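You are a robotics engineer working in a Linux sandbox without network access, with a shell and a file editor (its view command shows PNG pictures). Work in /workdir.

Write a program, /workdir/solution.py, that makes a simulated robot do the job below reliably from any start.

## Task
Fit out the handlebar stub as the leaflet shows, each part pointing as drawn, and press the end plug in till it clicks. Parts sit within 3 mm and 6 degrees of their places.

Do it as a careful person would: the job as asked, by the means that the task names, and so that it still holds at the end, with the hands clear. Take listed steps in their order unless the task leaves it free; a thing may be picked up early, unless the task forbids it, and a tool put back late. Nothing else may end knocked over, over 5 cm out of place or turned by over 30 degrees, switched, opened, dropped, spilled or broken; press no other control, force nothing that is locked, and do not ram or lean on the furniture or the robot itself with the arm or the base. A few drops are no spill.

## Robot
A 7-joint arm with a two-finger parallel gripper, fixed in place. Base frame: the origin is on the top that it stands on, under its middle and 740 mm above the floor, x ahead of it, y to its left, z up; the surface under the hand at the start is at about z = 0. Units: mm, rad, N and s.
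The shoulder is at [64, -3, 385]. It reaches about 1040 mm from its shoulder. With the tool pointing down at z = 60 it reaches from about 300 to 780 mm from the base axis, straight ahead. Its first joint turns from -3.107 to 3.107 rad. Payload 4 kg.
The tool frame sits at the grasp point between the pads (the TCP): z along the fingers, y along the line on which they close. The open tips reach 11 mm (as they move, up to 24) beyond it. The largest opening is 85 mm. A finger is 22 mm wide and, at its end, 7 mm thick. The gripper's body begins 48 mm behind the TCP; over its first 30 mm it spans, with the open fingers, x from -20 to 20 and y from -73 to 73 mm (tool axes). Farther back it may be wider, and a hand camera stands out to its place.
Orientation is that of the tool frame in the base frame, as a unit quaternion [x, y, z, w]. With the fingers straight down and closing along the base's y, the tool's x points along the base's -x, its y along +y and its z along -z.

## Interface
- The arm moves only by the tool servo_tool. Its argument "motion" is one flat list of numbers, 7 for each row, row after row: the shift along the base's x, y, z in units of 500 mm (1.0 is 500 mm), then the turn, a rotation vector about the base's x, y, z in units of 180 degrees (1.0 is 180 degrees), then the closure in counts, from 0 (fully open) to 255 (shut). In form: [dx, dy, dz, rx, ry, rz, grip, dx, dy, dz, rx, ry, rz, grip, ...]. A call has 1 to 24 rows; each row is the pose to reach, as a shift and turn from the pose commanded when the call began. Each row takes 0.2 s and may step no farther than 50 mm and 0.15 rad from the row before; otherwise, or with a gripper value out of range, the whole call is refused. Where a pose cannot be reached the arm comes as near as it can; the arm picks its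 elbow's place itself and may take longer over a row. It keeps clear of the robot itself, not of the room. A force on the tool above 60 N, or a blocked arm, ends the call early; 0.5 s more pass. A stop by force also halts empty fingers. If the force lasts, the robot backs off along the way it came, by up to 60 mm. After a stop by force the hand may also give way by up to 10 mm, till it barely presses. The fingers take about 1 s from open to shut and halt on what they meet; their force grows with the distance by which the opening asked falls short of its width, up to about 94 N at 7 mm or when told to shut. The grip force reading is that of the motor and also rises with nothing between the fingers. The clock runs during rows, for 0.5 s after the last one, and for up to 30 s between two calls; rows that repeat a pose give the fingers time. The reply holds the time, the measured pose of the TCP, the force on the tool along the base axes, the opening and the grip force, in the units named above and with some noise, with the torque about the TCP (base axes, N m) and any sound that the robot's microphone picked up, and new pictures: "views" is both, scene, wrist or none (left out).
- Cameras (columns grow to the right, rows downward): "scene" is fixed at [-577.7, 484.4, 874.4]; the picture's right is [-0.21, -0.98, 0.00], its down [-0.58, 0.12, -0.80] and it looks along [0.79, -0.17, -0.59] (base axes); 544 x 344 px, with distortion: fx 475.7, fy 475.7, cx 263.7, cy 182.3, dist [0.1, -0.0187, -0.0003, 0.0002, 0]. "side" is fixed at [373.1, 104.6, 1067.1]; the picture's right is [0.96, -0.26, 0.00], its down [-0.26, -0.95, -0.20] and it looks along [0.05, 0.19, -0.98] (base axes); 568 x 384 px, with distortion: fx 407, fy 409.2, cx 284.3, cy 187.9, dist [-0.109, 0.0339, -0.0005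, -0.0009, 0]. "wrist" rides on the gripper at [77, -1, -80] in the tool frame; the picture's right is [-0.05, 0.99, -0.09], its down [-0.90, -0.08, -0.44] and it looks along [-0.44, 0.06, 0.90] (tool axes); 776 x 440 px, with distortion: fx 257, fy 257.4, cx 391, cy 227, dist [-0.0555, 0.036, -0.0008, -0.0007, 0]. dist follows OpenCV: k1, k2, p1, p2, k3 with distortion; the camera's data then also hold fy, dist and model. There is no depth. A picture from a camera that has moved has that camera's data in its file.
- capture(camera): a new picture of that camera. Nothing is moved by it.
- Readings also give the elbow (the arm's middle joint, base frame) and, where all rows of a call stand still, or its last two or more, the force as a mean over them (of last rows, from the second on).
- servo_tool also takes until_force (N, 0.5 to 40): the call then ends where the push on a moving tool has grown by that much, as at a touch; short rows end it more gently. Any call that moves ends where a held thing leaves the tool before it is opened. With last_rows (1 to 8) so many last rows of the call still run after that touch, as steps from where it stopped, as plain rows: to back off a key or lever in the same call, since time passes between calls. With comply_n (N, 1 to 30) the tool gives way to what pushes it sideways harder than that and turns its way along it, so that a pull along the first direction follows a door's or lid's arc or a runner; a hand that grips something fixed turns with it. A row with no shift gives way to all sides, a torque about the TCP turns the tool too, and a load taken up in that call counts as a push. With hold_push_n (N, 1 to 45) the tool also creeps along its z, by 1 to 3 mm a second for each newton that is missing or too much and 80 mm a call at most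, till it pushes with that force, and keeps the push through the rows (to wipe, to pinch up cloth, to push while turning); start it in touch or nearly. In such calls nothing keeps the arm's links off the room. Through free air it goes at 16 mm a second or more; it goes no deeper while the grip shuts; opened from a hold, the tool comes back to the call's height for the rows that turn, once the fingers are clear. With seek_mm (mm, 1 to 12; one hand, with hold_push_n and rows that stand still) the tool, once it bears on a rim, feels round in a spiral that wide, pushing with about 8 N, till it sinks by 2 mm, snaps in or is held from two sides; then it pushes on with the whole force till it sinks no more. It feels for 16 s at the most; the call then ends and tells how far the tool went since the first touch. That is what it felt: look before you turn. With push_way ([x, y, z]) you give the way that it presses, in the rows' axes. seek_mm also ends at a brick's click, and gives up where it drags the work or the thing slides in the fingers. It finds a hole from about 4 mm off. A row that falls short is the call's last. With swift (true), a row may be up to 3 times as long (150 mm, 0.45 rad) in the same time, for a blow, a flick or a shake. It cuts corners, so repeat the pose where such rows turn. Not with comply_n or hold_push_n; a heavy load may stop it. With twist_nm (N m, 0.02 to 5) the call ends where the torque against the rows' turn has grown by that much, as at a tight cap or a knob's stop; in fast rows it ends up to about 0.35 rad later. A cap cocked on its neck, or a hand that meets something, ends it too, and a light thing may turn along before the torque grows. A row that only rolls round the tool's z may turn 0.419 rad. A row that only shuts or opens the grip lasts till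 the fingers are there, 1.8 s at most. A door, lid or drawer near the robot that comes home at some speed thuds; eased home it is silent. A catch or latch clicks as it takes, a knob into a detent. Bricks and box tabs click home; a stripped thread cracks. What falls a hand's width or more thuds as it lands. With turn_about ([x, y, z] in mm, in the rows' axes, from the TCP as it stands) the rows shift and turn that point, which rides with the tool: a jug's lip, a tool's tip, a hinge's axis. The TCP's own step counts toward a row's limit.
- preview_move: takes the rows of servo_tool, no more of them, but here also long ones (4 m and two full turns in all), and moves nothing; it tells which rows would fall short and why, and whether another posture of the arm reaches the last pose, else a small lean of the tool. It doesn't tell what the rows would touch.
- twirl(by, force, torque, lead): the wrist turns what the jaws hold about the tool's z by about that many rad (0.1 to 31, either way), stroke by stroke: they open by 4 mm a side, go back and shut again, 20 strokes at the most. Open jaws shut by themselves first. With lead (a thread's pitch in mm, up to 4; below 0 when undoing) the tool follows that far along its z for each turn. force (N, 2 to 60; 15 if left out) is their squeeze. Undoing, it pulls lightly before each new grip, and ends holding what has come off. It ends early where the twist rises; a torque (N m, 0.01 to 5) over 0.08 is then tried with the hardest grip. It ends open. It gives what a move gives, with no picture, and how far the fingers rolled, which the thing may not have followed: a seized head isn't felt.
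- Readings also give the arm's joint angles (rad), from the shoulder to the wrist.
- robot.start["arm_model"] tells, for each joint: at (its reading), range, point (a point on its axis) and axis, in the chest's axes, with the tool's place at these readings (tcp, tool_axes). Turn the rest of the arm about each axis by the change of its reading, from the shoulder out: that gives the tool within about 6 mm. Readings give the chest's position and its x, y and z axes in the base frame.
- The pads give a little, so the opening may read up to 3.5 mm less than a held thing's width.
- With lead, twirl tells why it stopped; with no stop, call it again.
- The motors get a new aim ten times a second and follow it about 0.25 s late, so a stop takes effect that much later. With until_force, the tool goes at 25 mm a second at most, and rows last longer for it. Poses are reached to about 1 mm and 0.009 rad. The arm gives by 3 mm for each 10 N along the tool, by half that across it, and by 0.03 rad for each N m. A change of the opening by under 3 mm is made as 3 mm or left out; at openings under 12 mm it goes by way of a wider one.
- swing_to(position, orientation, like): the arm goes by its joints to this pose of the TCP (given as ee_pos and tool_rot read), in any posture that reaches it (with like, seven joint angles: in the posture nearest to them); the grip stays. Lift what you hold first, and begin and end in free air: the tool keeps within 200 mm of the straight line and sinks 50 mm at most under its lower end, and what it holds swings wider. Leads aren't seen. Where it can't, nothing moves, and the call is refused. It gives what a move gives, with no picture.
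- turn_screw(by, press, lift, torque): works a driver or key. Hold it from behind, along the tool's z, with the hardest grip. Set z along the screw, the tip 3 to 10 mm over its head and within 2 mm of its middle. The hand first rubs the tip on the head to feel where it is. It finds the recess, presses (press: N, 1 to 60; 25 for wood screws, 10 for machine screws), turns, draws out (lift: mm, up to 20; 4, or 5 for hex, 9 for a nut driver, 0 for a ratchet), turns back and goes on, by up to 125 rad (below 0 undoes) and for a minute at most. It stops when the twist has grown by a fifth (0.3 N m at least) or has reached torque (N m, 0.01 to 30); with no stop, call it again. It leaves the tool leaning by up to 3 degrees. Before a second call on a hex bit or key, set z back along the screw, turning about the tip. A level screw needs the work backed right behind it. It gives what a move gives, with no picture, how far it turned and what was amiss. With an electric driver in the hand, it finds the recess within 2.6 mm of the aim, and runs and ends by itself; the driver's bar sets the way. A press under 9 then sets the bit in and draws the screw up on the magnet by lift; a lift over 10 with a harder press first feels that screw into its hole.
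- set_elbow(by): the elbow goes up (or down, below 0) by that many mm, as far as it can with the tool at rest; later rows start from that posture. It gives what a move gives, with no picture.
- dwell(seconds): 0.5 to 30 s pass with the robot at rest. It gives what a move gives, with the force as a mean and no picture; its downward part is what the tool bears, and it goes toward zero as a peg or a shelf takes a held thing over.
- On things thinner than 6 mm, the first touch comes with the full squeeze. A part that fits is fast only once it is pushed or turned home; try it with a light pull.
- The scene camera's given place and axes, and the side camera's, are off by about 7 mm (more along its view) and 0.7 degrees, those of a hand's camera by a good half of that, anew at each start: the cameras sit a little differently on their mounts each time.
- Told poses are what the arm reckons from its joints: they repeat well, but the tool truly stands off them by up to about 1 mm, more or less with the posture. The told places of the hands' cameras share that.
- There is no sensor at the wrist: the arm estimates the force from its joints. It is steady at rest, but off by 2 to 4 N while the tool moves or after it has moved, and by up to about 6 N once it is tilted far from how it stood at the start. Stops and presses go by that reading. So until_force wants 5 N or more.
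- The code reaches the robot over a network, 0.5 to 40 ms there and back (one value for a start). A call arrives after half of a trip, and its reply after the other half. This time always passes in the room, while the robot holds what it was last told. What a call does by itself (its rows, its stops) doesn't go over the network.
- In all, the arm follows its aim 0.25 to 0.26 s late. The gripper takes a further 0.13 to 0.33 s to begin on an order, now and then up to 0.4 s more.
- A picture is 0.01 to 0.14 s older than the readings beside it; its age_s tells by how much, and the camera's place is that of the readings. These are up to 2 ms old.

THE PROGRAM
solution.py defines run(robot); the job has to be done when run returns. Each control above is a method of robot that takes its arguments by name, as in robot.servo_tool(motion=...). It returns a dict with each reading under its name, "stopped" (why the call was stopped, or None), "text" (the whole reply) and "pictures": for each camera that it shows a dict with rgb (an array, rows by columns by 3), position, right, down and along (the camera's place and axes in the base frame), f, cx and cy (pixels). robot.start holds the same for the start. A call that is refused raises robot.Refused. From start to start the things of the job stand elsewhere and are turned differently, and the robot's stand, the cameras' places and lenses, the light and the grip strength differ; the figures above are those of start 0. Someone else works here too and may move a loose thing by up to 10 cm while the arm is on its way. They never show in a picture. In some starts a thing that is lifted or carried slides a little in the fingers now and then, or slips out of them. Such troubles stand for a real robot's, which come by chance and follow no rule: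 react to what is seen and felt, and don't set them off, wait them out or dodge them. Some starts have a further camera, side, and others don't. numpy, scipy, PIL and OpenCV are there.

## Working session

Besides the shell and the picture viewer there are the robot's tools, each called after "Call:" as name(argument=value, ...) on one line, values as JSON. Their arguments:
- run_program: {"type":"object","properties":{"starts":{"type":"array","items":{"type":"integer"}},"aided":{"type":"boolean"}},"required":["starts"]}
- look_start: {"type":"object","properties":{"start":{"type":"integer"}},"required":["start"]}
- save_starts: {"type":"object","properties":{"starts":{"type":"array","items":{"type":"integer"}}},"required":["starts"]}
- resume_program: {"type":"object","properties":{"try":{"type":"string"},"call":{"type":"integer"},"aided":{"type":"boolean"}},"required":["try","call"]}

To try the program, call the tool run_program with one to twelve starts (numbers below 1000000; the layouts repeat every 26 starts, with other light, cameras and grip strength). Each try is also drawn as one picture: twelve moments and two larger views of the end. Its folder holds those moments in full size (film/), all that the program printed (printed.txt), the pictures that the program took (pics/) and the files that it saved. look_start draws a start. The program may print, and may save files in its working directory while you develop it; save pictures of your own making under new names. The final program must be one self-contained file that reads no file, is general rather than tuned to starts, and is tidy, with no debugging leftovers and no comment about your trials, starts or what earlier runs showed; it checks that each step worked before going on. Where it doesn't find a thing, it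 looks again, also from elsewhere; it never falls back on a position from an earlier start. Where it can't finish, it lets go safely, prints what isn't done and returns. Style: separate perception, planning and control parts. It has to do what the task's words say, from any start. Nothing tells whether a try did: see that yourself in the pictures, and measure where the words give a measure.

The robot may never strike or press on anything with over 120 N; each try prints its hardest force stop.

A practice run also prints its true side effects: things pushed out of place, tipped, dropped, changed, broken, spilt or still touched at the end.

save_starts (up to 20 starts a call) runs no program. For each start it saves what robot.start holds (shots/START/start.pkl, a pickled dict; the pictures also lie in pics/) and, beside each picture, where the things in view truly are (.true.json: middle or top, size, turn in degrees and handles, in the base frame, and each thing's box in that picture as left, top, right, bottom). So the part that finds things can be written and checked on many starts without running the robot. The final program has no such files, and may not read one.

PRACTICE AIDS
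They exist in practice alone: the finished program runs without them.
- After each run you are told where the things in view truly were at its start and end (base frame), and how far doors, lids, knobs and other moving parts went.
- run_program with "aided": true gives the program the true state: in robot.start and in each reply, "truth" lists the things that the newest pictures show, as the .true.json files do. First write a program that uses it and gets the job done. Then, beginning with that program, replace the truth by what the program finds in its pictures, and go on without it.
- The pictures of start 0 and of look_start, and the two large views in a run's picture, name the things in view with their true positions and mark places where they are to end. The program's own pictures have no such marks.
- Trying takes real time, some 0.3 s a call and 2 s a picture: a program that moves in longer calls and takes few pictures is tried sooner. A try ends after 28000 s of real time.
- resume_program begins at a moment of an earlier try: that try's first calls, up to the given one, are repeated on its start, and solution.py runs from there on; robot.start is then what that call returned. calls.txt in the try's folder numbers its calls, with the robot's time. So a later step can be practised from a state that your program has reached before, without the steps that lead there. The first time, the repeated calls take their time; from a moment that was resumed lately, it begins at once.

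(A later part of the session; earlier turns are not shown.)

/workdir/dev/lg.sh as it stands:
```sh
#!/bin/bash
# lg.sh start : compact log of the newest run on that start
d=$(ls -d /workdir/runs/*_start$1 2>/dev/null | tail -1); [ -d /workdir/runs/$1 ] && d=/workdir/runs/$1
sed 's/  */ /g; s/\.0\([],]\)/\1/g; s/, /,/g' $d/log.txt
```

```bash
cd /workdir; dev/lg.sh 077_start66 | sed -n '/^ rim/,$p' | grep -v swing | cut -c1-190 | head -75
```

```text
 rim 271.0 end [456.3,220.1,211.7]
 #49 120s servo 7r [0,0,-5] 9 -> [456.4,220.4,271.6] F [2,-0,4] w 22.8 15.8 
 #50 121s servo 3r [0,0,0] -> [456.1,220.3,269.8] F [2,1,-2] w 27.1 2.2 
 #51 123s servo 8r [0,0,-2.5] -> [456.4,219.8,267.5] F [0,2,1] w 28.1 8.7 
 #52 123s servo 1r [0,0,0] -> [456.4,219.8,267.4] F [0,2,1] w 28.1 8.2 PIC 
 follow pushed rubber grip LOST d [0,0,0] rot [0,0,0] sup 0.26>0.26 | err [-5.9,-0.1,-1.2] yaw 0.0 tilt 0/8
 #53 124s servo 1r [0.1,-0.3,-0.1] -> [456.4,219.8,267.4] F [0,2,1] w 28.1 8.9 
 #54 127s servo 8r [0,0,-5] -> [454,221.3,262.7] F [-5,3,2] w 28.3 8.8 
 #55 129s servo 8r [0,0,-7] -> [454.1,220.3,255.5] F [-2,2,2] w 28.8 8.9 
 #56 131s servo 11r [0,0,-41] 12 -> [449.1,220.4,230.4] F [-1,2,4] w 28.1 8.0 touch 
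 #57 132s servo 6r [4.9,0.9,-15.7] 12 -> [448.5,220.6,229.5] F [-1,0,3] w 28.1 7.0 touch 
 #58 133s servo 1r [0,0,0] -> [448.4,220.4,229.4] F [-1,-1,1] w 28.1 7.1 PIC 
 #59 135s servo 5r [0,0,33.9] -> [448.5,220.7,263] F [2,1,-0] w 25.9 0.1 stopped in row 5: the held thing left the tool; the commanded pose is now the measured one 
!! 6.0/16 : 0.7/9 u u true-4 t12 ON -42 it slipped out of the fingers
 #60 137s servo 3r [0,0,0] -> [447.7,221.5,263] F [1,1,2] w 18.8 0.1 
 #61 138s servo 3r [0,0,0] -> [447.4,221,263] F [-0,1,2] w 16.1 0.6 
 forget rubber grip
 #62 139s servo 3r [0,0,0] -> [447.4,221,262.9] F [1,-0,2] w 37.9 0.0 
 #63 141s servo 6r [-1.1,0.3,78] -> [446.5,221.6,340.8] F [1,1,-0] w 37.9 0.0 
 #64 143s servo 3r [0,0,0] -> [446.5,221.4,341.1] F [2,0,0] w 84.8 0.1 
 #68 154s servo 1r [0,0,0] -> [378.6,239.4,321] F [2,0,1] w 84.8 0.1 PIC 
 #71 161s servo 1r [0,0,0] -> [465,288.7,320.6] F [1,-0,2] w 84.8 0.1 PIC 
 #74 167s servo 1r [0,0,0] -> [513.6,202.7,320.7] F [0,0,-0] w 84.8 0.2 PIC 
 #77 174s servo 1r [0,0,0] -> [428.1,153.4,320.7] F [1,1,1] w 85.2 0.0 PIC 
 locate rubber grip None None 9.5s 
 #78 183s servo 3r [0,0,0] -> [428.1,153.4,320.8] F [1,1,1] w 85.2 0.1 
 #84 202s servo 1r [0,0,0] -> [295.9,222.4,336.1] F [3,1,-1] w 84.8 0.1 PIC 
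 #86 204s servo 1r [0,0,0] -> [443.4,227.8,290.6] F [2,2,-2] w 84.8 0.1 PIC 
 #89 211s servo 1r [0,0,0] -> [538.3,357.3,335.9] F [1,-1,-0] w 84.8 0.0 PIC 
 #91 214s servo 1r [0,0,0] -> [469.1,227.4,291.1] F [2,1,-2] w 85.2 0.0 PIC 
 #93 217s servo 1r [0,0,0] -> [616,217.3,335.8] F [1,0,1] w 84.8 0.1 PIC 
 #95 221s servo 1r [0,0,0] -> [533.1,80.5,336] F [1,0,-0] w 85.2 0.1 PIC 
 #97 224s servo 1r [0,0,0] -> [455.8,205.3,291.4] F [1,1,0] w 85.2 0.0 PIC 
 #99 227s servo 1r [0,0,0] -> [373.9,82.8,335.7] F [3,1,0] w 84.8 0.1 PIC 
 locate rubber grip None None 21.5s 
 #100 248s servo 3r [0,0,0] -> [373.9,82.8,335.8] F [3,2,0] w 84.8 0.0 
 #106 266s servo 1r [0,0,0] -> [622.7,250.5,320.4] F [2,0,0] w 84.8 0.1 PIC 
 #109 273s servo 1r [0,0,0] -> [700.7,277,321.1] F [1,2,-0] w 84.8 0.0 PIC 
 #112 279s servo 1r [0,0,0] -> [733.5,185.1,320.8] F [1,1,-1] w 84.8 0.2 PIC 
 #115 286s servo 1r [0,0,0] -> [655.6,157.3,320.6] F [2,1,-2] w 85.2 0.1 PIC 
 locate rubber grip None None 9.2s 
 #116 296s servo 3r [0,0,0] -> [655.6,157.3,320.7] F [3,2,-2] w 84.8 0.0 
 #122 313s servo 1r [0,0,0] -> [500.8,426.1,320.6] F [2,-0,-1] w 85.2 0.1 PIC 
 #127 326s servo 1r [0,0,0] -> [629.4,403.7,320.8] F [2,1,1] w 85.2 0.1 PIC 
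 #130 332s servo 1r [0,0,0] -> [564.3,349.5,320.5] F [2,-0,1] w 85.2 0.1 PIC 
 locate rubber grip None None 6.8s 
 #131 340s servo 3r [0,0,0] -> [564.2,349.5,320.5] F [2,-1,1] w 85.2 0.1 
 #134 346s servo 1r [0,0,0] -> [409.3,433.2,321.1] F [2,-2,-2] w 85.2 0.0 PIC 
 #137 353s servo 1r [0,0,0] -> [354.5,350.3,320.7] F [0,1,-0] w 84.8 0.1 PIC 
 locate rubber grip None None 4.6s 
 #138 359s servo 3r [0,0,0] -> [354.5,350.3,320.7] F [0,1,-0] w 84.8 0.1 
 #144 376s servo 1r [0,0,0] -> [157,210.6,321.1] F [3,0,3] w 84.8 0.0 PIC 
 #147 383s servo 1r [0,0,0] -> [216.2,289.8,320.8] F [2,-0,-0] w 84.8 0.1 PIC 
 #150 389s servo 1r [0,0,0] -> [295.4,229.7,320.7] F [2,2,-1] w 84.8 0.1 PIC 
 #153 396s servo 1r [0,0,0] -> [235.4,150.8,321] F [3,1,-1] w 84.8 0.2 PIC 
 locate rubber grip None None 9.7s 
 #154 406s servo 3r [0,0,0] -> [235.3,150.8,321] F [2,1,-1] w 84.8 0.0 
 #160 423s servo 1r [0,0,0] -> [287.8,66.7,320.7] F [1,-1,-1] w 85.2 0.0 PIC 
 #163 430s servo 1r [0,0,0] -> [386.6,74.6,321.1] F [1,-1,-0] w 84.8 0.0 PIC 
 #166 436s servo 1r [0,0,0] -> [393.7,-24.6,321.1] F [-1,0,0] w 84.8 0.3 PIC 
 #169 442s servo 1r [0,0,0] -> [294.9,-32.4,321.2] F [1,1,0] w 84.8 0.0 PIC 
 locate rubber grip None None 11.3s 
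 #170 454s servo 3r [0,0,0] -> [294.9,-32.4,321.2] F [1,1,0] w 84.8 0.1 
 #176 471s servo 1r [0,0,0] -> [519.1,68.6,321.3] F [2,0,2] w 84.8 0.0 PIC 
 #179 478s servo 1r [0,0,0] -> [618.7,72.5,320.4] F [1,0,1] w 84.8 0.0 PIC 
 #182 484s servo 1r [0,0,0] -> [622.2,-26.1,320.8] F [3,0,1] w 85.2 0.2 PIC 
 #185 491s servo 1r [0,0,0] -> [523.8,-30.2,321.4] F [1,-0,-0] w 84.8 0.2 PIC 
 locate rubber grip None None 10.2s 
!! it wasn't found
 #186 502s servo 3r [0,0,0] -> [523.8,-30.2,321.4] F [1,-0,0] w 84.8 0.1 
 #192 520s servo 1r [0,0,0] -> [295.8,223,335.9] F [2,-2,-0] w 84.8 0.1 PIC 
 #194 523s servo 1r [0,0,0] -> [443.4,227.7,290.8] F [1,-0,0] w 84.8 0.1 PIC 
 #196 526s servo 1r [0,0,0] -> [378.2,360.1,336.1] F [3,1,0] w 85.2 0.1 PIC 
 #198 530s servo 1r [0,0,0] -> [538.1,357.2,335.7] F [-0,1,-0] w 84.8 0.0 PIC 
 #200 533s servo 1r [0,0,0] -> [468.9,227.2,290.9] F [2,0,1] w 84.8 0.1 PIC 
```

```bash
cd /workdir; ls src dev | head -80; wc -l src/*; cat build.sh
```

```text
dev:
cal.pkl
cal28.pkl
cal28b.pkl
d.py
dims.py
e1.py
e2.py
e3.py
e4.py
e5.py
e6.py
ed.py
exp1.py
falls.py
final.py
final_v1.py
ga.py
gs.py
leaf.py
lg.sh
lib0.py
m1.py
m2.py
map.py
measure.py
ov.py
pics.py
rp.py
sc
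sc.py
sh
shots.py
slips.py
sm.py
sol.py
sol_old5.py
src_old1
src_old2
src_old3
src_old4
src_old5
src_old6
src_old7
t1.py
t10.py
t11.py
t12.py
t13.py
t14.py
t15.py
t16.py
t17.py
t18.py
t19.py
t2.py
t20.py
t21.py
t22.py
t23.py
t24.py
t25.py
t26.py
t27.py
t28.py
t29.py
t3.py
t30.py
t31.py
t32.py
t33.py
t4.py
t40.py
t41.py
t42.py
t43.py
t44.py
t45.py
t46.py
t47.py
   451 src/a_geometry.py
   238 src/b_models.py
   231 src/c_vision.py
   159 src/d_find.py
    46 src/e_relief.py
   252 src/f_scene.py
   623 src/h_plan.py
   155 src/m_control.py
   508 src/p_job.py
    69 src/z_debug.py
  2732 total
#!/bin/bash
cd /workdir; cat src/[a-z]_*.py > dev/sol.py; cat src/[a-y]_*.py > dev/final.py
if [ "$1" = final ]; then cp dev/final.py solution.py; else cp dev/sol.py solution.py; fi
```

```bash
cd /workdir; cat src/p_job.py
```

```text
# =============================================================================
# The job
# =============================================================================

MOST_STEPS = 50
MOST_IMPASSES = 3
MOST_CORRECTIONS = 5
MOST_OFFERS = 5

# A fitted part is set straight once it seems to be off by more than this share of its tolerance.
SAFE_SHARE = 0.53

# A soft part that is squeezed no more than this is round enough to be wrung onto the tube.
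LIGHT_SQUEEZE = 2.7
# By how much the fingers fall short of a part's width, step by step, and the force that is enough.
FIRM_GRIP = (7, 11), 40
SOFT_GRIP = (LIGHT_SQUEEZE, 9.5, 13), 4
LIGHT_GRIP = SOFT_GRIP[0], 1.3

WRINGING_SPOTS = [0 * Z] * 2 + [0.9 * side for side in (X, -X, Y, -Y)]


def grip_for(move):
    """A soft part goes to the tube in a light grip, and in a safer one if that has just failed."""
    if not move.part.kind.soft or move.picking.grasp.by_wall:
        return FIRM_GRIP
    return LIGHT_GRIP if move.purpose is Purpose.MOUNT and move.part.misfits % 2 == 0 else SOFT_GRIP


@dataclass
class Hold:
    """A part in the fingers, the way by which it was taken, and how often it may still
    be offered to the tube before it is set down and taken anew."""

    part: Part
    grasp: Grasp
    source: Access
    offers: int

    @property
    def squashed(self):
        return self.part.kind.soft and not self.grasp.by_wall


class Job:
    """Fits the parts one after the other, checking each step."""

    def __init__(self, robot):
        self.arm = Arm(robot)
        self.scene = self.hand = None
        self.target = self.way = self.hold = None
        self.stack_checked, self.impasses = True, 0
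        self.shunned, self.corrected = [], []

    def planner(self, tight=False):
        return Planner(self.scene, self.hand, self.arm.kinematics, self.shunned, tight)

    # Looking round

    def views_from(self, poses):
        self.arm.spread(OPENINGS[-1])
        views = []
        for pose in poses:
            try:
                self.arm.swing(pose)
                views.append(self.arm.look())
            except Hindered:
                continue
        return views

    def survey(self):
        arm, kinematics = self.arm, self.arm.kinematics
        spots = spot_stub_feet([View(p, Mount()) for p in arm.reading["pictures"].values()])
        ahead = [520 * heading(bearing(arm.pose.p) + a * DEG) for a in (0, -35, 35, -70, 70)]
        for place in [*spots[:3], *ahead]:
            views = self.views_from(viewpoints(kinematics, place, FIRST_LOOKS))
            stub = find_stub(views, place) if views else None
            if stub:
                views = self.views_from(viewpoints(kinematics, stub.pose.p, SURVEY)) or views
                self.scene = Scene(stub, views)
                self.hand = Hand(views[0].hand.pose.inverse() @ views[0].pose)
                return
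        raise Setback("the stub wasn't found")

    def look_round(self, place, looks=SEARCH):
        planner = self.planner()
        poses = [pose for pose in viewpoints(self.arm.kinematics, place, looks)
                 if planner.over_relief([pose.shifted(-40 * Z)], OPENINGS[-1])]
        views = self.views_from(poses)
        if views:
            self.scene.find_missing(views)

    def look_for(self, parts):
        """Looks for what has left its place, and farther round if none of the parts is
        known. Returns those that are."""
        scene = self.scene
        while scene.lost_at:
            place = scene.lost_at.pop()
            if scene.missing:
                self.look_round(place)
        for offset in [0 * Z] + [230 * heading(a * DEG) for a in range(20 * self.impasses, 360, 60)]:
            if not any(part.body for part in parts):
                self.look_round(scene.stub.pose.p + offset, SEARCH if offset.any() else SURVEY)
        if not any(part.body for part in parts):
            raise Impasse("it wasn't found")
        return [part for part in parts if part.body]

    def check_stack(self):
        place = self.scene.stub.pose.p + self.scene.stack[-1].kind.height / 2 * Z
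        views = self.views_from(viewpoints(self.arm.kinematics, place, INSPECTION))
        if not views:
            raise Setback("the stub couldn't be looked at")
        self.scene.check_stack(views)
        self.stack_checked = True

    # Moving along a planned way

    def enter(self, way):
        self.withdraw()
        self.target = way.poses[0]
        self.arm.swing(way.poses[-1])
        self.way = way

    def carry_to(self, way):
        """Enters a way with the held part, by a low route if there is one: it can't fall far from there."""
        arm, hold, source = self.arm, self.hold, self.way
        route = source and self.planner().low_route(hold.part, hold.grasp, arm.joints, source, way)
        if route and arm.reach(source.stretch(arm.height, route[0].p[2]) + route, 15):
            self.target, self.way = way.poses[0], way
        else:
            self.enter(way)

    def stretch_to(self, rise):
        poses = self.way.poses
        return self.way.stretch(self.arm.height, min(poses[0].p[2] + rise, poses[-1].p[2]))

    def sink_to(self, height, force=10, step=4):
        """Goes straight down. Tells whether it ended early at a touch."""
        return self.arm.feel([self.arm.aim.shifted((height - self.arm.aim.p[2]) * Z)], force, step)

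    def withdraw(self):
        if self.way:
            way = self.way.passing(self.arm.pose)
            *poses, top = way.stretch(self.arm.height, way.poses[-1].p[2])
            self.arm.reach([*poses, self.arm.kinematics.drawn_in(top)], 15)
            if self.arm.height < top.p[2] - 15:
                raise Hindered("the hand didn't come clear")
            self.way = None

    # Taking, carrying and letting go

    def approach(self, part, way):
        """Brings the open fingers round a part, looking at it on the way down. Returns the last view."""
        arm, scene, views, missing = self.arm, self.scene, [], self.scene.missing
        part.body = way.body
        play = ON_STUB if part in scene.stack else STANDING if part.upright else LYING
        self.enter(way)
        arm.spread(way.opening)
        for rise in (200, 100, 40, 0):
            if rise >= 100 and play is not ON_STUB:
                arm.move(self.stretch_to(rise))
            elif arm.feel(self.stretch_to(rise)) and arm.height > self.way.poses[0].p[2] + 2.5:
                raise Hindered("the hand met something on its way down")
            view, before = arm.look(), part.body
            if rise >= 100:
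                scene.watch(view)
            if part.body and not scene.follow(part, [view], play, earlier=views) and play is not ON_STUB:
                part.missed_at += (part.body.middle,)
                scene.forget(part)
            if scene.missing != missing or part.body.distance_moved(way.body) > 7:
                raise Setback("things aren't where they were")
            views = [view] if part.body.distance_moved(before) > 3 else [*views, view]
            self.way = way.ending_at(part.body.pose @ way.grasp.tool)
        if arm.pose.distance(self.way.poses[0], 0) > (0.7 if way.grasp.by_wall else 2):
            arm.feel(self.way.poses[:1])
        return view

    def take(self, move):
        arm, part, way = self.arm, move.part, move.picking
        view = self.approach(part, way)
        if not arm.grip(way.grasp.width, *grip_for(move)):
            arm.spread(way.opening)
            if part not in self.scene.stack:
                part.tried += (way.grasp,)
                self.scene.forget(part)
            raise Hindered("the fingers didn't get hold of it")
        across = arm.pose.R[:, 1]
        centred = part.body.pose.shifted(across * (across @ (arm.pose.p - self.way.poses[0].p)))
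        self.hold = Hold(part, replace(way.grasp, tool=centred.inverse() @ arm.pose), way,
                         MOST_OFFERS * (move.purpose is Purpose.MOUNT))
        if way.grasp.by_wall:
            self.confirm_shape(view)

    def confirm_shape(self, before):
        """Lets go of a part that has lost the outline that it had in the view before."""
        part, view = self.hold.part, self.arm.look()
        standing, others = part.body, self.scene.bodies(part)
        self.check_held(view)
        if support(part.body, [view], others) < 0.75 * support(standing, [before], others):
            self.let_go()
            part.body, part.misfits = standing, part.misfits + 1
            raise Setback("it doesn't stay round when it is taken by its wall")

    def track_held(self):
        part = self.hold.part
        part.body = part.body.at(self.arm.pose @ self.hold.grasp.tool.inverse())
        return part

    def check_held(self, view, on_stub=False):
        """Sees how the part sits in the fingers. Tells whether it was made out."""
        part, grasp, tool = self.track_held(), self.hold.grasp, self.arm.pose
        play = BY_WALL if grasp.by_wall else IN_HAND
        if part.kind is PLUG and self.scene.on_tube(part):
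            play = PUSHED
        if self.hold.squashed:
            shape = part.kind.shape.flattened(grasp.tool.R[:, 1], min(1, self.arm.held_width / grasp.width))
            part.body, play = replace(part.body, shape=shape), SQUASHED
        seen = (self.scene.follow(part, [view], ON_STUB) if on_stub
                else self.scene.follow(part, [view], play, tool @ PAD_MIDDLE))
        part.body = replace(part.body, shape=part.kind.shape)
        self.hold.grasp = replace(grasp, tool=part.body.pose.inverse() @ tool)
        return seen

    def keep_to(self, way, offset=0):
        """Fits the way to the grasp as it now is, unless that needs a new plan."""
        tool = way.body.pose @ self.hold.grasp.tool
        higher = np.clip(tool.p[2] - way.poses[0].p[2], 0, 30)
        if tool.distance(way.poses[0].shifted(higher * Z), 100) > (13 if way.grasp.by_wall else 7):
            raise Setback("it slid in the fingers")
        self.way = way.ending_at(tool.shifted(offset))

    def let_go(self):
        part, self.hold = self.track_held(), None
        self.arm.spread(self.way.opening)
        return part

    def touch_down(self, sure):
        """Lowers the held part onto the top and lets it go. Unless it is sure to stand
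        where the way leads, it is to be looked for."""
        arm, way, grasp = self.arm, self.way, self.hold.grasp
        early = arm.feel(self.stretch_to(3)) or arm.feel(self.stretch_to(-1), 6, 0.5)
        sure = sure and not (early and arm.height > way.poses[0].p[2] + 3)
        part = self.let_go()
        if sure and part.upright:
            part.body = way.body
        else:
            part.tried += (grasp,)
            self.scene.forget(part)

    def set_down(self, way):
        """Puts the held part on the top by a planned way, else back where it was."""
        self.carry_to(way or self.hold.source)
        sure = way and self.check_held(self.arm.look())
        if sure:
            self.keep_to(way)
        self.arm.move(self.stretch_to(50))
        self.touch_down(sure)

    def drag(self, way):
        """Draws the held part just over the top to where the way leads."""
        arm = self.arm
        self.way, self.target = way, way.poses[0]
        if arm.feel([arm.aim.shifted(6 * Z), way.poses[0].shifted(6 * Z)], 12, 5):
            raise Hindered("it met something on the top")
        self.touch_down(True)

    # Fitting

    def confirm_hold(self, view):
        if not self.check_held(view):
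            self.hold.offers = 0
            raise Setback("it isn't in the fingers as it was taken")

    def line_up(self, way):
        """Holds the part just over the tube. Returns the tool's height as they meet."""
        arm, scene = self.arm, self.scene
        rim = scene.tube_top[2] - way.body.bottom
        self.carry_to(way)
        for gap in (HEADROOM, 5):
            arm.move(self.stretch_to(rim + gap), 12)
            view = arm.look()
            self.confirm_hold(view)
            self.keep_to(way, scene.tube_offset(view))
        arm.move(self.stretch_to(rim + 4), 3)
        return self.way.poses[0].p[2] + rim

    def thread_on(self, rim):
        """Brings the held part onto the tube's end. Tells whether it went on straight."""
        arm, part, kind = self.arm, self.hold.part, self.hold.part.kind
        self.sink_to(rim - kind.lead - 4, kind.push, 0.8)
        if arm.height > rim - kind.lead - 0.5:
            arm.press(kind.push, 3, seek_mm=4)
        self.confirm_hold(arm.look())
        return self.scene.on_tube(part) and part.body.axis[2] > np.cos(6 * DEG)

    def coax_on(self, rim):
        """Wrings a squashed part on the tube's end in a light grip, at one spot after the other.
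        It slides up between the fingers till the tube opens its bore, which spreads them.
        Tells whether that happened."""
        arm, hold, width = self.arm, self.hold, self.hold.grasp.width
        hold.offers = 0
        self.sink_to(rim - 1, 9, 0.8)
        arm.spread(width - LIGHT_SQUEEZE)
        for shift in np.diff(WRINGING_SPOTS, axis=0, prepend=0):
            if shift.any():
                arm.hop(shift)
            arm.wring(self.scene.tube_top, 2.5)
            if arm.held_width > width - 1.8:
                break
            hold.grasp = replace(hold.grasp, tool=hold.grasp.tool.shifted(-2.5 * Z))
        opened = arm.grip(width, *SOFT_GRIP) and arm.held_width > width - 2
        if opened:
            self.uncock()
        return opened

    def uncock(self):
        """Frees a part that jams on the tube: a soft one by setting it upright and wringing
        it, another by raising the side on which it is held."""
        arm, part, top = self.arm, self.hold.part, self.scene.tube_top
        self.check_held(arm.look())
        if part.kind.soft:
            arm.trace([arm.pose.turned(turn_onto(part.body.axis, unit(part.body.axis + 2 * Z)), top)], 3)
            for depth in (5, 7):
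                arm.wring(top, depth)
        else:
            hinge = unit(np.cross(arm.pose.p - part.body.pose.p, Z))
            arm.trace([arm.pose.turned(turn(hinge * 2 * DEG), part.body.pose.p)], 3)

    def lower(self):
        """Brings the held part down the tube and lets it go just over the way's end,
        since a push would turn the loose parts below."""
        arm, way = self.arm, self.way
        for _ in range(4):
            end = max(way.poses[0].p[2], arm.height + way.body.pose.p[2] - self.track_held().body.pose.p[2])
            if arm.height < end + 4 or not self.sink_to(end + 3, 12) or arm.height < end + 20:
                self.leave_on_stub(self.let_go())
                return
            self.uncock()
        self.hold.offers = 0
        raise Setback("it stuck on the tube")

    def leave_on_stub(self, part):
        if part not in self.scene.stack:
            self.scene.stack.append(part)
        part.body, self.stack_checked = self.scene.seat(part), False

    def mount(self, way):
        self.hold.offers -= 1
        part, rim = self.hold.part, self.line_up(way)
        if not (self.coax_on if self.hold.squashed else self.thread_on)(rim):
            part.misfits += not self.hold.offers
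            raise Setback("it didn't go onto the tube")
        self.lower()

    def straighten(self, way):
        """Turns the held part round the tube to where the way leads. A plug or a soft part
        that only hung on the tube's end is put on anew."""
        self.check_held(self.arm.look(), on_stub=True)
        start, grasp, kind = self.hold.part.body.pose, self.hold.grasp, self.hold.part.kind
        end = Pose(way.body.pose.R, np.append(way.body.pose.p[:2], start.p[2] + 1))
        self.arm.feel([start.toward(end, share) @ grasp.tool for share in np.linspace(0.2, 1, 5)], 12)
        self.way = way
        if (kind is PLUG or kind.soft) and start.p[2] > self.scene.tube_top[2] - 10:
            self.hold.offers = MOST_OFFERS
            self.mount(way)
        else:
            self.lower()

    def carry_out(self, move):
        if move.purpose is Purpose.STRAIGHTEN:
            self.corrected.append(move.part)
            self.stack_checked = False
        self.take(move)
        {Purpose.MOUNT: self.mount, Purpose.SHIFT: self.set_down, Purpose.DRAG: self.drag,
         Purpose.STRAIGHTEN: self.straighten}[move.purpose](move.placing)

    def deliver(self):
        """Goes on with a part that is still held after a setback."""
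        hold, planner = self.hold, self.planner()
        way = planner.mounting(hold.part, hold.grasp) if hold.offers else None
        if way and not way.blockers:
            self.mount(way)
        else:
            hold.offers = 0
            self.set_down(planner.setting_down(hold.part, hold.grasp))

    def press_plug(self):
        """Presses on the plug's cap with the tips of the shut fingers."""
        arm, plug = self.arm, self.scene.stack[-1]
        above = viewpoints(arm.kinematics, self.scene.stub.pose.p, STRAIGHT_DOWN)[0]
        home = Pose(above.R, self.scene.seat(plug).point(8 * Z) + finger_reach(0) * Z)
        self.enter(Access(plug.body, None, 0, [home, above], 0, []))
        arm.spread(0)
        self.stack_checked = False
        self.sink_to(home.p[2] + 16)
        self.sink_to(home.p[2] - 2, 8, 1)
        for force in (25, 45):
            if not arm.clicked:
                arm.press(force, 8)
        while not arm.clicked and arm.load < 52 and arm.height > home.p[2] - 3 and not arm.reading["stopped"]:
            arm.servo([arm.aim.shifted(-1.5 * Z)] * 2)
        if not arm.clicked:
            raise Impasse("the plug didn't click")

    # The order of things

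    def recover(self):
        """Takes note of a part that has slipped out, and brings the hand up. A part that
        won't come off the tube is left on it."""
        arm, scene = self.arm, self.scene
        if self.hold and self.hold.squashed:
            arm.grip(self.hold.grasp.width, *SOFT_GRIP)
        if self.hold and not arm.gripping:
            self.hold.part.misfits += self.hold.offers > 0
            part, self.hold = self.track_held(), None
            if part in scene.stack or part in scene.due and scene.off_tube(part.body) < 8:
                self.leave_on_stub(part)
            else:
                scene.forget(part)
                self.stack_checked = not scene.stack
            if self.way:
                arm.spread(self.way.opening)
        try:
            self.withdraw()
        except Hindered:
            if self.hold and scene.on_tube(self.track_held()):
                self.leave_on_stub(self.let_go())
            raise

    def correction(self):
        """The move that sets the lowest crooked part straight, or None."""
        moves = (self.planner().straightening(part) for part in self.scene.stack
                 if not self.scene.sits_well(part, SAFE_SHARE) and self.corrected.count(part) < MOST_CORRECTIONS)
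        return next(filter(None, moves), None)

    def step(self, count):
        """Does the next thing toward having so many parts fitted. Tells whether they are."""
        scene = self.scene
        self.recover()
        if self.hold:
            self.deliver()
            return False
        if not self.stack_checked:
            self.check_stack()
        move = self.correction()
        if not move and len(scene.stack) < count:
            parts = self.look_for(scene.due)
            move = self.planner().next_move(parts) or self.planner(tight=True).next_move(parts)
            if not move:
                self.shunned.clear()
                parts[0].misfits += 1
                scene.forget(parts[0])
                raise Impasse("the hand has no way to it")
        if move:
            self.carry_out(move)
        elif count == len(LEAFLET_ORDER) and not self.arm.clicked:
            self.press_plug()
        else:
            return True
        return False

    def fit(self, count):
        self.shunned, self.impasses, self.arm.heard = [], 0, ""
        for _ in range(MOST_STEPS):
            try:
                if self.step(count):
                    return
            except Setback as setback:
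                print(f"Step {count}, {LEAFLET_ORDER[count - 1].name}: {setback}.")
                if isinstance(setback, Hindered) and self.target:
                    self.shunned.append(self.target)
                self.impasses += isinstance(setback, Impasse)
                if self.impasses == MOST_IMPASSES:
                    break
        raise Setback("too many tries failed")

    def stand_down(self):
        """Puts down what is still held and brings the hand clear."""
        for _ in range(MOST_OFFERS):
            try:
                self.recover()
                if self.hold:
                    self.hold.offers = 0
                    self.deliver()
            except Setback as setback:
                print(f"Letting go: {setback}.")

    def run(self):
        done = 0
        try:
            self.survey()
            while done < len(LEAFLET_ORDER):
                self.fit(done + 1)
                done += 1
        except Setback as setback:
            print(f"Stopped: {setback}.")
        finally:
            self.stand_down()
        faults = [f"the {part.kind.name} doesn't seem to sit as drawn"
                  for part in (self.scene.stack[:done] if done else []) if not self.scene.sits_well(part, 0.9)]
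        faults += [f"the {kind.name} isn't fitted" for kind in LEAFLET_ORDER[done:]]
        print(f"Not done: {'; '.join(faults)}." if faults else "All parts are fitted and the plug has clicked.")


def run(robot):
    Job(robot).run()
```

```bash
cd /workdir; cat src/f_scene.py src/m_control.py
```

```text
# =============================================================================
# Perception: the scene
# =============================================================================

ALL_DIRECTIONS = [np.sqrt(1 - z * z) * heading(2.4 * i) + z * Z
                  for i, z in enumerate(np.linspace(-0.97, 0.97, 36))]


def find_stub(views, near):
    """The stub as the hand's camera shows it round a place, or None."""
    calibrate_on_fingers(views)
    found = []
    for foot in [near, *spot_stub_feet(views)[:4]]:
        if np.linalg.norm(foot - near) < 350 and any(v.shows(foot[None])[0] for v in views):
            search = Search(STUB, 1.0, views, Palette(views, foot))
            for guess in search.guesses([foot], 0, [np.eye(3)], 2):
                stub = refine(guess, views, (10, 10, 5, 0, 0, 0.2), (5, 3, 2, 1.5))
                found.append((search.merit(stub), stub))
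    merit, stub = max(found, key=lambda result: result[0], default=(0, None))
    return stub if merit > 0.25 else None


@dataclass(eq=False)
class Part:
    """One of the leaflet's parts. It has no body while its place isn't known. Tried
    are the grasps by which it was to be stood up so far. Misfits count the failures
    that call for another kind of grasp. It was missed at the places where the hand has
    gone for it in vain."""

    kind: Kind
    body: Body = None
    tried: tuple = ()
    misfits: int = 0
    missed_at: tuple = ()

    @property
    def upright(self):
        return self.kind.stands(self.body.pose)


@dataclass(frozen=True)
class Play:
    """How far a part may be off along and round three axes, as a rule and after a jolt,
    the blurs with which it is fitted as a rule, and the least support that bears a fit out."""

    usual: tuple
    jolt: tuple
    blurs: tuple = (3, 2, 1.2, 0.8)
    least: float = 0.27


STANDING = Play((1.5, 1.5, 0.3, 0, 0, 2 * DEG), (10, 10, 0, 0, 0, 0.2))
LYING = Play((1.5, 1.5, 0.4, DEG, DEG, 2 * DEG), (10, 10, 0, 0, 0, 0.2))
IN_HAND = Play((0.1,) * 3 + (0.1 * DEG,) * 3, (7, 0, 7, 0.15, 0.15, 0.15), (1.2, 0.8))
PUSHED = replace(IN_HAND, jolt=(0, 0, 7, 0.05, 0.15, 0))
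SQUASHED = replace(IN_HAND, jolt=(0, 0, 10, 0.05, 0.15, 0), least=0.4)
BY_WALL = Play((1.5, 0.5, 1.5) + (1.5 * DEG,) * 3, IN_HAND.jolt)
ON_STUB = Play((0.2, 0.2, 0.15, 0.3 * DEG, 0.3 * DEG, 6 * DEG), (0, 0, 12, 0, 0, 0.25),
               (3, 3, 2, 2, 1.2, 0.8))


class Scene:
    """The stub, the parts and the room round them. The stack holds the fitted parts."""

    def __init__(self, stub, views):
        calibrate_on_fingers(views)
        self.palette = Palette(views, stub.pose.p)
        search = Search(STUB, 1.0, views[::2], self.palette)
        guesses = search.guesses([stub.middle], 0, [np.eye(3)], 1)
        self.stub, = calibrate(guesses or [stub], views, (5, 3, 2, 1.5, 1))
        self.relief = Relief(self.stub.pose.p)
        self.parts, self.stack = [Part(kind) for kind in LEAFLET_ORDER], []
        self.lost_at, self.clutter = [], np.zeros_like(self.relief.nearby)
        self.find_missing(views)
        found = [p for p in self.loose if p.body.axis[2] > 0.999]
        self.stub, *bodies = calibrate([self.stub] + [p.body for p in found], views, (1.5, 1, 0.7))
        for part, body in zip(found, bodies):
            part.body = body

    @property
    def level(self):
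        return self.stub.pose.p[2]

    @property
    def tube_top(self):
        return self.stub.point(TUBE_TOP * Z)

    @property
    def missing(self):
        return [part for part in self.parts if part.body is None]

    @property
    def loose(self):
        return [part for part in self.parts if part.body and part not in self.stack]

    @property
    def due(self):
        """The parts that may go on next."""
        return [part for part in self.parts
                if part not in self.stack and part.kind is LEAFLET_ORDER[len(self.stack)]]

    def bodies(self, but=None):
        return [self.stub] + [p.body for p in self.parts if p.body and p is not but]

    def seat(self, part):
        """The part's body as the leaflet draws it."""
        step = (self.stack.index(part) if part in self.stack
                else LEAFLET_ORDER.index(part.kind, len(self.stack)))
        below = sum(kind.height for kind in LEAFLET_ORDER[:step])
        height = TUBE_TOP if part.kind is PLUG else COLLAR_TOP + below
        return Body(part.kind.shape, Pose(self.stub.pose.R, self.stub.point(height * Z)),
                    self.stub.scale)

    def overhung_by(self, part):
        """The loose parts that the hand could hardly get at once this one is fitted."""
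        outline = self.seat(part).skin
        return [other for other in self.loose if other.kind is not part.kind
                and np.hypot(*(outline - other.body.middle).T[:2]).min() < 30]

    def off_tube(self, body):
        """How far the tube's end is from the line of a part's bore."""
        return np.hypot(*body.pose.local(self.tube_top)[:2])

    def on_tube(self, part):
        return self.off_tube(part.body) < 6 and part.body.bottom < self.tube_top[2] - part.kind.lead

    def yaw_on_stub(self, body):
        return bearing(body.pose.R[:, 0] @ self.stub.pose.R)

    def is_down(self, part):
        """Whether a fitted part rests on the one below. A plug need only stand straight."""
        if part.kind is PLUG:
            return part.kind.tilt(part.body.axis) < 10 * DEG
        return part.body.pose.p[2] < self.seat(part).pose.p[2] + 4

    def sits_well(self, part, share):
        """Whether a fitted part is down and points right within a share of its tolerance."""
        return self.is_down(part) and (
            part.kind.round or abs(self.yaw_on_stub(part.body)) < share * part.kind.tolerance * DEG)

    def search_for(self, part, views, alone=True):
        return Search(part.kind.shape, self.stub.scale, views, self.palette, self.bodies(part), alone)

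    def sight(self, part, body, views):
        """How many times over the views show a body of the part."""
        return sum(view.shows(body.skin, self.bodies(part)).mean() for view in views)

    def locate(self, part, views):
        """The part's body on the top, or None. It is looked for upright, then fallen, then
        leaning on something; the less likely a pose is, the more merit it has to show."""
        search, allowed = self.search_for(part, views), self.relief.top & ~self.clutter
        seeds, best, score = search.seeds(self.relief.places + 8 * Z, allowed, 6), None, 0
        for ups, count, leeway, doubt, enough in (
                ([Z], 1 if part.kind.round else 4, (5, 5, 0, 0, 0, 0.2), 0, 1),
                (part.kind.fallen, 7, (5, 5, 0.3, 0.05, 0.05, 0.2), 0.05, 0.42),
                (ALL_DIRECTIONS, 16, (5, 5, 2, 0.2, 0.2, 0.2), 0.09, 0.33)):
            rests = [turn_onto(unit(up), Z) for up in ups]
            for guess in search.guesses(seeds[:1 + 24 // len(ups)], self.level, rests, count, 3):
                body = refine(guess, views, leeway, (4, 2.5, 1.5, 1), search.known)
                misses = sum(np.linalg.norm(body.middle - place) < 25 for place in part.missed_at)
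                merit = search.merit(body) - doubt - 0.06 * misses
                if (merit > score and allowed[self.relief.index(body.middle)]
                        and self.sight(part, body, views) > 1.4):
                    best, score = body, merit
            if score > enough:
                return best
        return None

    def locate_on_stub(self, part, views):
        """The body of the part that went on last, or None. It may be at any height and
        turn, or hang cocked on the tube's end."""
        search, seat = self.search_for(part, views, alone=False), self.seat(part)
        turns = [seat.pose.R @ turn(Z * yaw) for yaw in ([0] if part.kind.round else ALL_YAWS)]
        level = [Pose(rotation, seat.pose.p + rise * Z) for rotation in turns
                 for rise in np.arange(0, self.tube_top[2] - seat.bottom + 1, 8)]
        on_end = Pose(p=(seat.pose.p[2] - seat.bottom) * Z)
        cocked = [Pose(turn(heading(side) * tilt * DEG) @ rotation, self.tube_top - 4 * Z) @ on_end
                  for rotation in turns for side in ALL_YAWS[::2] for tilt in (12, 28, 44)]
        bodies = []
        for poses, leeway in ((level, (0.2, 0.2, 1, 0.005, 0.005, 0.2)), (cocked, (1, 1, 1, 0.1, 0.1, 0.2))):
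            bodies += [refine(guess, views, leeway, (4, 2.5, 1.5, 1), search.known, guess.pose)
                       for guess in sorted(map(seat.at, poses), key=search.colour_share)[-4:]]
        return search.best(bodies, 0.33)

    def find_missing(self, views):
        """Looks for the parts that are missing, and for those that seem to have moved."""
        for view in views:
            self.relief.carve(view, self.palette)
        moved = [part for part in self.loose if self.sight(part, part.body, views) > 1.5
                 and support(part.body, views, self.bodies(part)) < 0.35]
        plainest_last = BAR_END, RING, GRIP, SHIFTER, BELL, PLUG, LEVER
        for part in sorted(self.missing + moved, key=lambda p: plainest_last.index(p.kind)):
            part.body = self.locate(part, views) or part.body
        if not self.missing:
            self.clutter = np.isfinite(self.relief.heights(self.bodies()))

    def forget(self, part):
        self.lost_at.append(np.append(part.body.middle[:2], self.level))
        part.body = None

    def watch(self, view):
        """Forgets the loose parts in whose place the view shows the bare top."""
        for part in self.loose:
            inside, others = part.body.point(part.kind.shape.filling[::7]), self.bodies(part)
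            seen = view.shows(inside, others)
            bare = sample(self.palette.read(view)[1], view.project(inside[seen]))
            if seen.mean() > 0.5 and bare.mean() > 0.6 and support(part.body, [view], others) < 0.3:
                self.forget(part)

    def follow(self, part, views, play, frame=None, earlier=()):
        """Fits a part anew, also to the earlier views unless it has had a jolt since.
        Tells whether the views bear it out, as far as they show it."""
        others = self.bodies(part)
        frame = frame or Pose(p=part.body.pose.p if part in self.stack else part.body.middle)
        if self.sight(part, part.body, views) < 0.25:
            return True
        body = refine(part.body, [*earlier, *views], play.usual, play.blurs, others, frame)
        nudges = [0 * np.array(play.jolt)] + [sign * n for n in np.diag(play.jolt) if n.any() for sign in (-1, 1)]
        starts = [frame @ Pose(turn(n[3:]), n[:3]) @ frame.inverse() @ part.body.pose for n in nudges]
        bodies = [body] + [refine(body.at(start), views, np.maximum(np.divide(play.jolt, 4.5), play.usual),
                                  (8, 5, 3, 2, 1.2, 0.8), others, frame) for start in starts]
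        shares = list(map(self.search_for(part, views, alone=False).colour_share, bodies))
        bodies = [b for b, share in zip(bodies, shares) if share > shares[0] - 0.25]
        supports = [support(b, views, others) - 0.15 * (b is not body) for b in bodies]
        if max(supports) < play.least:
            return False
        body = bodies[np.argmax(supports)]
        unspun = Pose(turn_onto(part.body.axis, body.axis) @ part.body.pose.R, body.pose.p)
        part.body = body.at(unspun) if part.kind.round else body
        return True

    def check_stack(self, views):
        """Fits the parts on the stub anew. Forgets the last one if it isn't there."""
        last = self.stack[-1]
        for part in self.stack[:-1]:
            if not part.kind.round:
                self.follow(part, views, ON_STUB)
        self.follow(last, views, ON_STUB)
        body = (self.search_for(last, views, alone=False).best([last.body], 0.25)
                or self.locate_on_stub(last, views))
        if body:
            last.body = body
        else:
            self.forget(self.stack.pop())

    def tube_offset(self, view):
        """How far the tube's end seems to stand off its place from the arm's posture."""
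        end = replace(self.stub, shape=TUBE_END)
        seen = refine(end, [view], (0.3, 0.3, 0.12, 0, 0, 0), (2.5, 1.5, 1), self.bodies()[1:])
        return seen.pose.p - end.pose.p


# =============================================================================
# Control
# =============================================================================

SHUT = 1.5


class Setback(Exception):
    """A step didn't work; it may be tried again."""


class Hindered(Setback):
    """The arm didn't get where it was sent."""


class Impasse(Setback):
    """A setback that a further try seldom mends."""


class Arm:
    """Moves the arm and the fingers, and takes the pictures."""

    def __init__(self, robot):
        self.robot, self.reading = robot, robot.start
        self.kinematics, self.mount = Kinematics(robot.start), Mount()
        self.aim, self.asked_opening = self.pose, OPENINGS[-1]
        self.gripping, self.heard = False, ""

    @property
    def pose(self):
        return Pose(Rotation.from_quat(self.reading["tool_rot"]).as_matrix(),
                    self.reading["ee_pos"])

    @property
    def joints(self):
        return np.array(self.reading["joint angles"])

    @property
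    def height(self):
        return self.reading["ee_pos"][2]

    @property
    def opening(self):
        return self.reading["grip_width"]

    @property
    def squeeze(self):
        return self.reading["grip_force"]

    @property
    def held_width(self):
        """The opening with what the pads give under a light squeeze."""
        return self.opening - 0.8 + self.squeeze / 10

    @property
    def load(self):
        return self.reading["wrist_force"][2]

    @property
    def clicked(self):
        return "snap" in self.heard or "click" in self.heard

    def call(self, control, aim, **arguments):
        """Runs a control that ends at the aim. Tells whether it got there."""
        try:
            self.reading = getattr(self.robot, control)(**arguments)
        except self.robot.Refused as refusal:
            raise Hindered(f"a move was refused ({refusal})") from None
        self.heard += str(self.reading.get("heard", ""))
        arrived = not self.reading["stopped"] and self.pose.distance(aim, 60) < 3
        self.aim = aim if arrived else self.pose
        if self.gripping and (self.squeeze < 0.4 or self.opening < SHUT):
            self.gripping = False
            raise Setback("it slipped out of the fingers")
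        return arrived

    def servo(self, rows, views="none", **options):
        closure = round(np.interp(self.asked_opening, OPENINGS, COUNTS))
        motion = [[*shift / 500, *spin / np.pi, closure] for shift, spin in map(self.aim.gap, rows)]
        return self.call("servo_tool", rows[-1], motion=np.ravel(motion).tolist(), views=views,
                         **options)

    def trace(self, poses, step, **options):
        """Goes through the poses in straight lines. Tells whether nothing stopped it."""
        rows = []
        for a, b in zip([self.aim, *poses], poses):
            count = int(a.distance(b, 250) / step) + 1
            rows += [a.toward(b, (i + 1) / count) for i in range(count)]
        return all(self.servo(rows[i:i + 24], **options) for i in range(0, len(rows), 24))

    def reach(self, poses, step):
        """Goes through the poses, and makes up for ending short. Tells whether it got there."""
        return self.trace(poses, step) or not self.reading["stopped"] and self.trace(poses[-1:], 10)

    def move(self, poses, step=25):
        if not self.reach(poses, step):
            raise Hindered("the arm didn't reach a pose")

    def feel(self, poses, force=10, step=4):
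        """Goes slowly through the poses. Tells whether it ended early at a touch."""
        for _ in range(5):
            if self.trace(poses, step, until_force=force):
                return False
            before, poses = self.pose, poses[-1:]
            if self.trace(poses, step, until_force=force):
                return False
            if self.pose.distance(before, 0) < 3:
                break
        return True

    def swing(self, tool):
        for pose, joints in self.kinematics.legs(self.joints, tool):
            try:
                self.call("swing_to", pose, position=pose.p.tolist(), like=joints.tolist(),
                          orientation=Rotation.from_matrix(pose.R).as_quat().tolist())
            except Hindered:
                self.trace([pose], 20)
            if self.reading["stopped"] or self.pose.distance(pose, 60) > 12:
                raise Hindered("a swing didn't reach its end")

    def spread(self, opening):
        self.gripping, self.asked_opening = False, opening
        if not self.servo([self.aim] * 3):
            self.servo([self.aim] * 3)

    def grip(self, width, squeezes, force):
        """Squeezes a thing by one amount after the other till it is held with the force.
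        Tells whether it is held at all."""
        for opening in width - np.array(squeezes):
            if opening < self.asked_opening and self.squeeze < force:
                self.spread(opening)
        self.gripping = self.squeeze > 1.1 and SHUT < self.opening < width + 4
        return self.gripping

    def hop(self, shift):
        """Lifts off a little, and comes down again beside that spot."""
        self.servo([self.aim.shifted(shift + rise * Z) for rise in (3, 3, 3, 1.5, 0)])

    def wring(self, centre, depth):
        """Sinks by a depth while turning to and fro round the vertical through a centre."""
        sways = 7.5 * DEG * np.array([1, 2, 1, 0, -1, -2, -1, 0])
        self.servo([self.aim.turned(turn(Z * sway), centre).shifted(-depth * i / len(sways) * Z)
                    for i, sway in enumerate(sways, 1)])

    def press(self, force, rows, **options):
        """Pushes straight down with the force, from where the tool stands."""
        self.servo([self.aim] * rows, hold_push_n=force, push_way=[0, 0, -1], **options)
        self.aim = self.pose

    def look(self):
        self.servo([self.aim], views="wrist")
        return View(self.reading["pictures"]["wrist"], self.mount,
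                    hand_in_sight(self.pose, self.opening))
```

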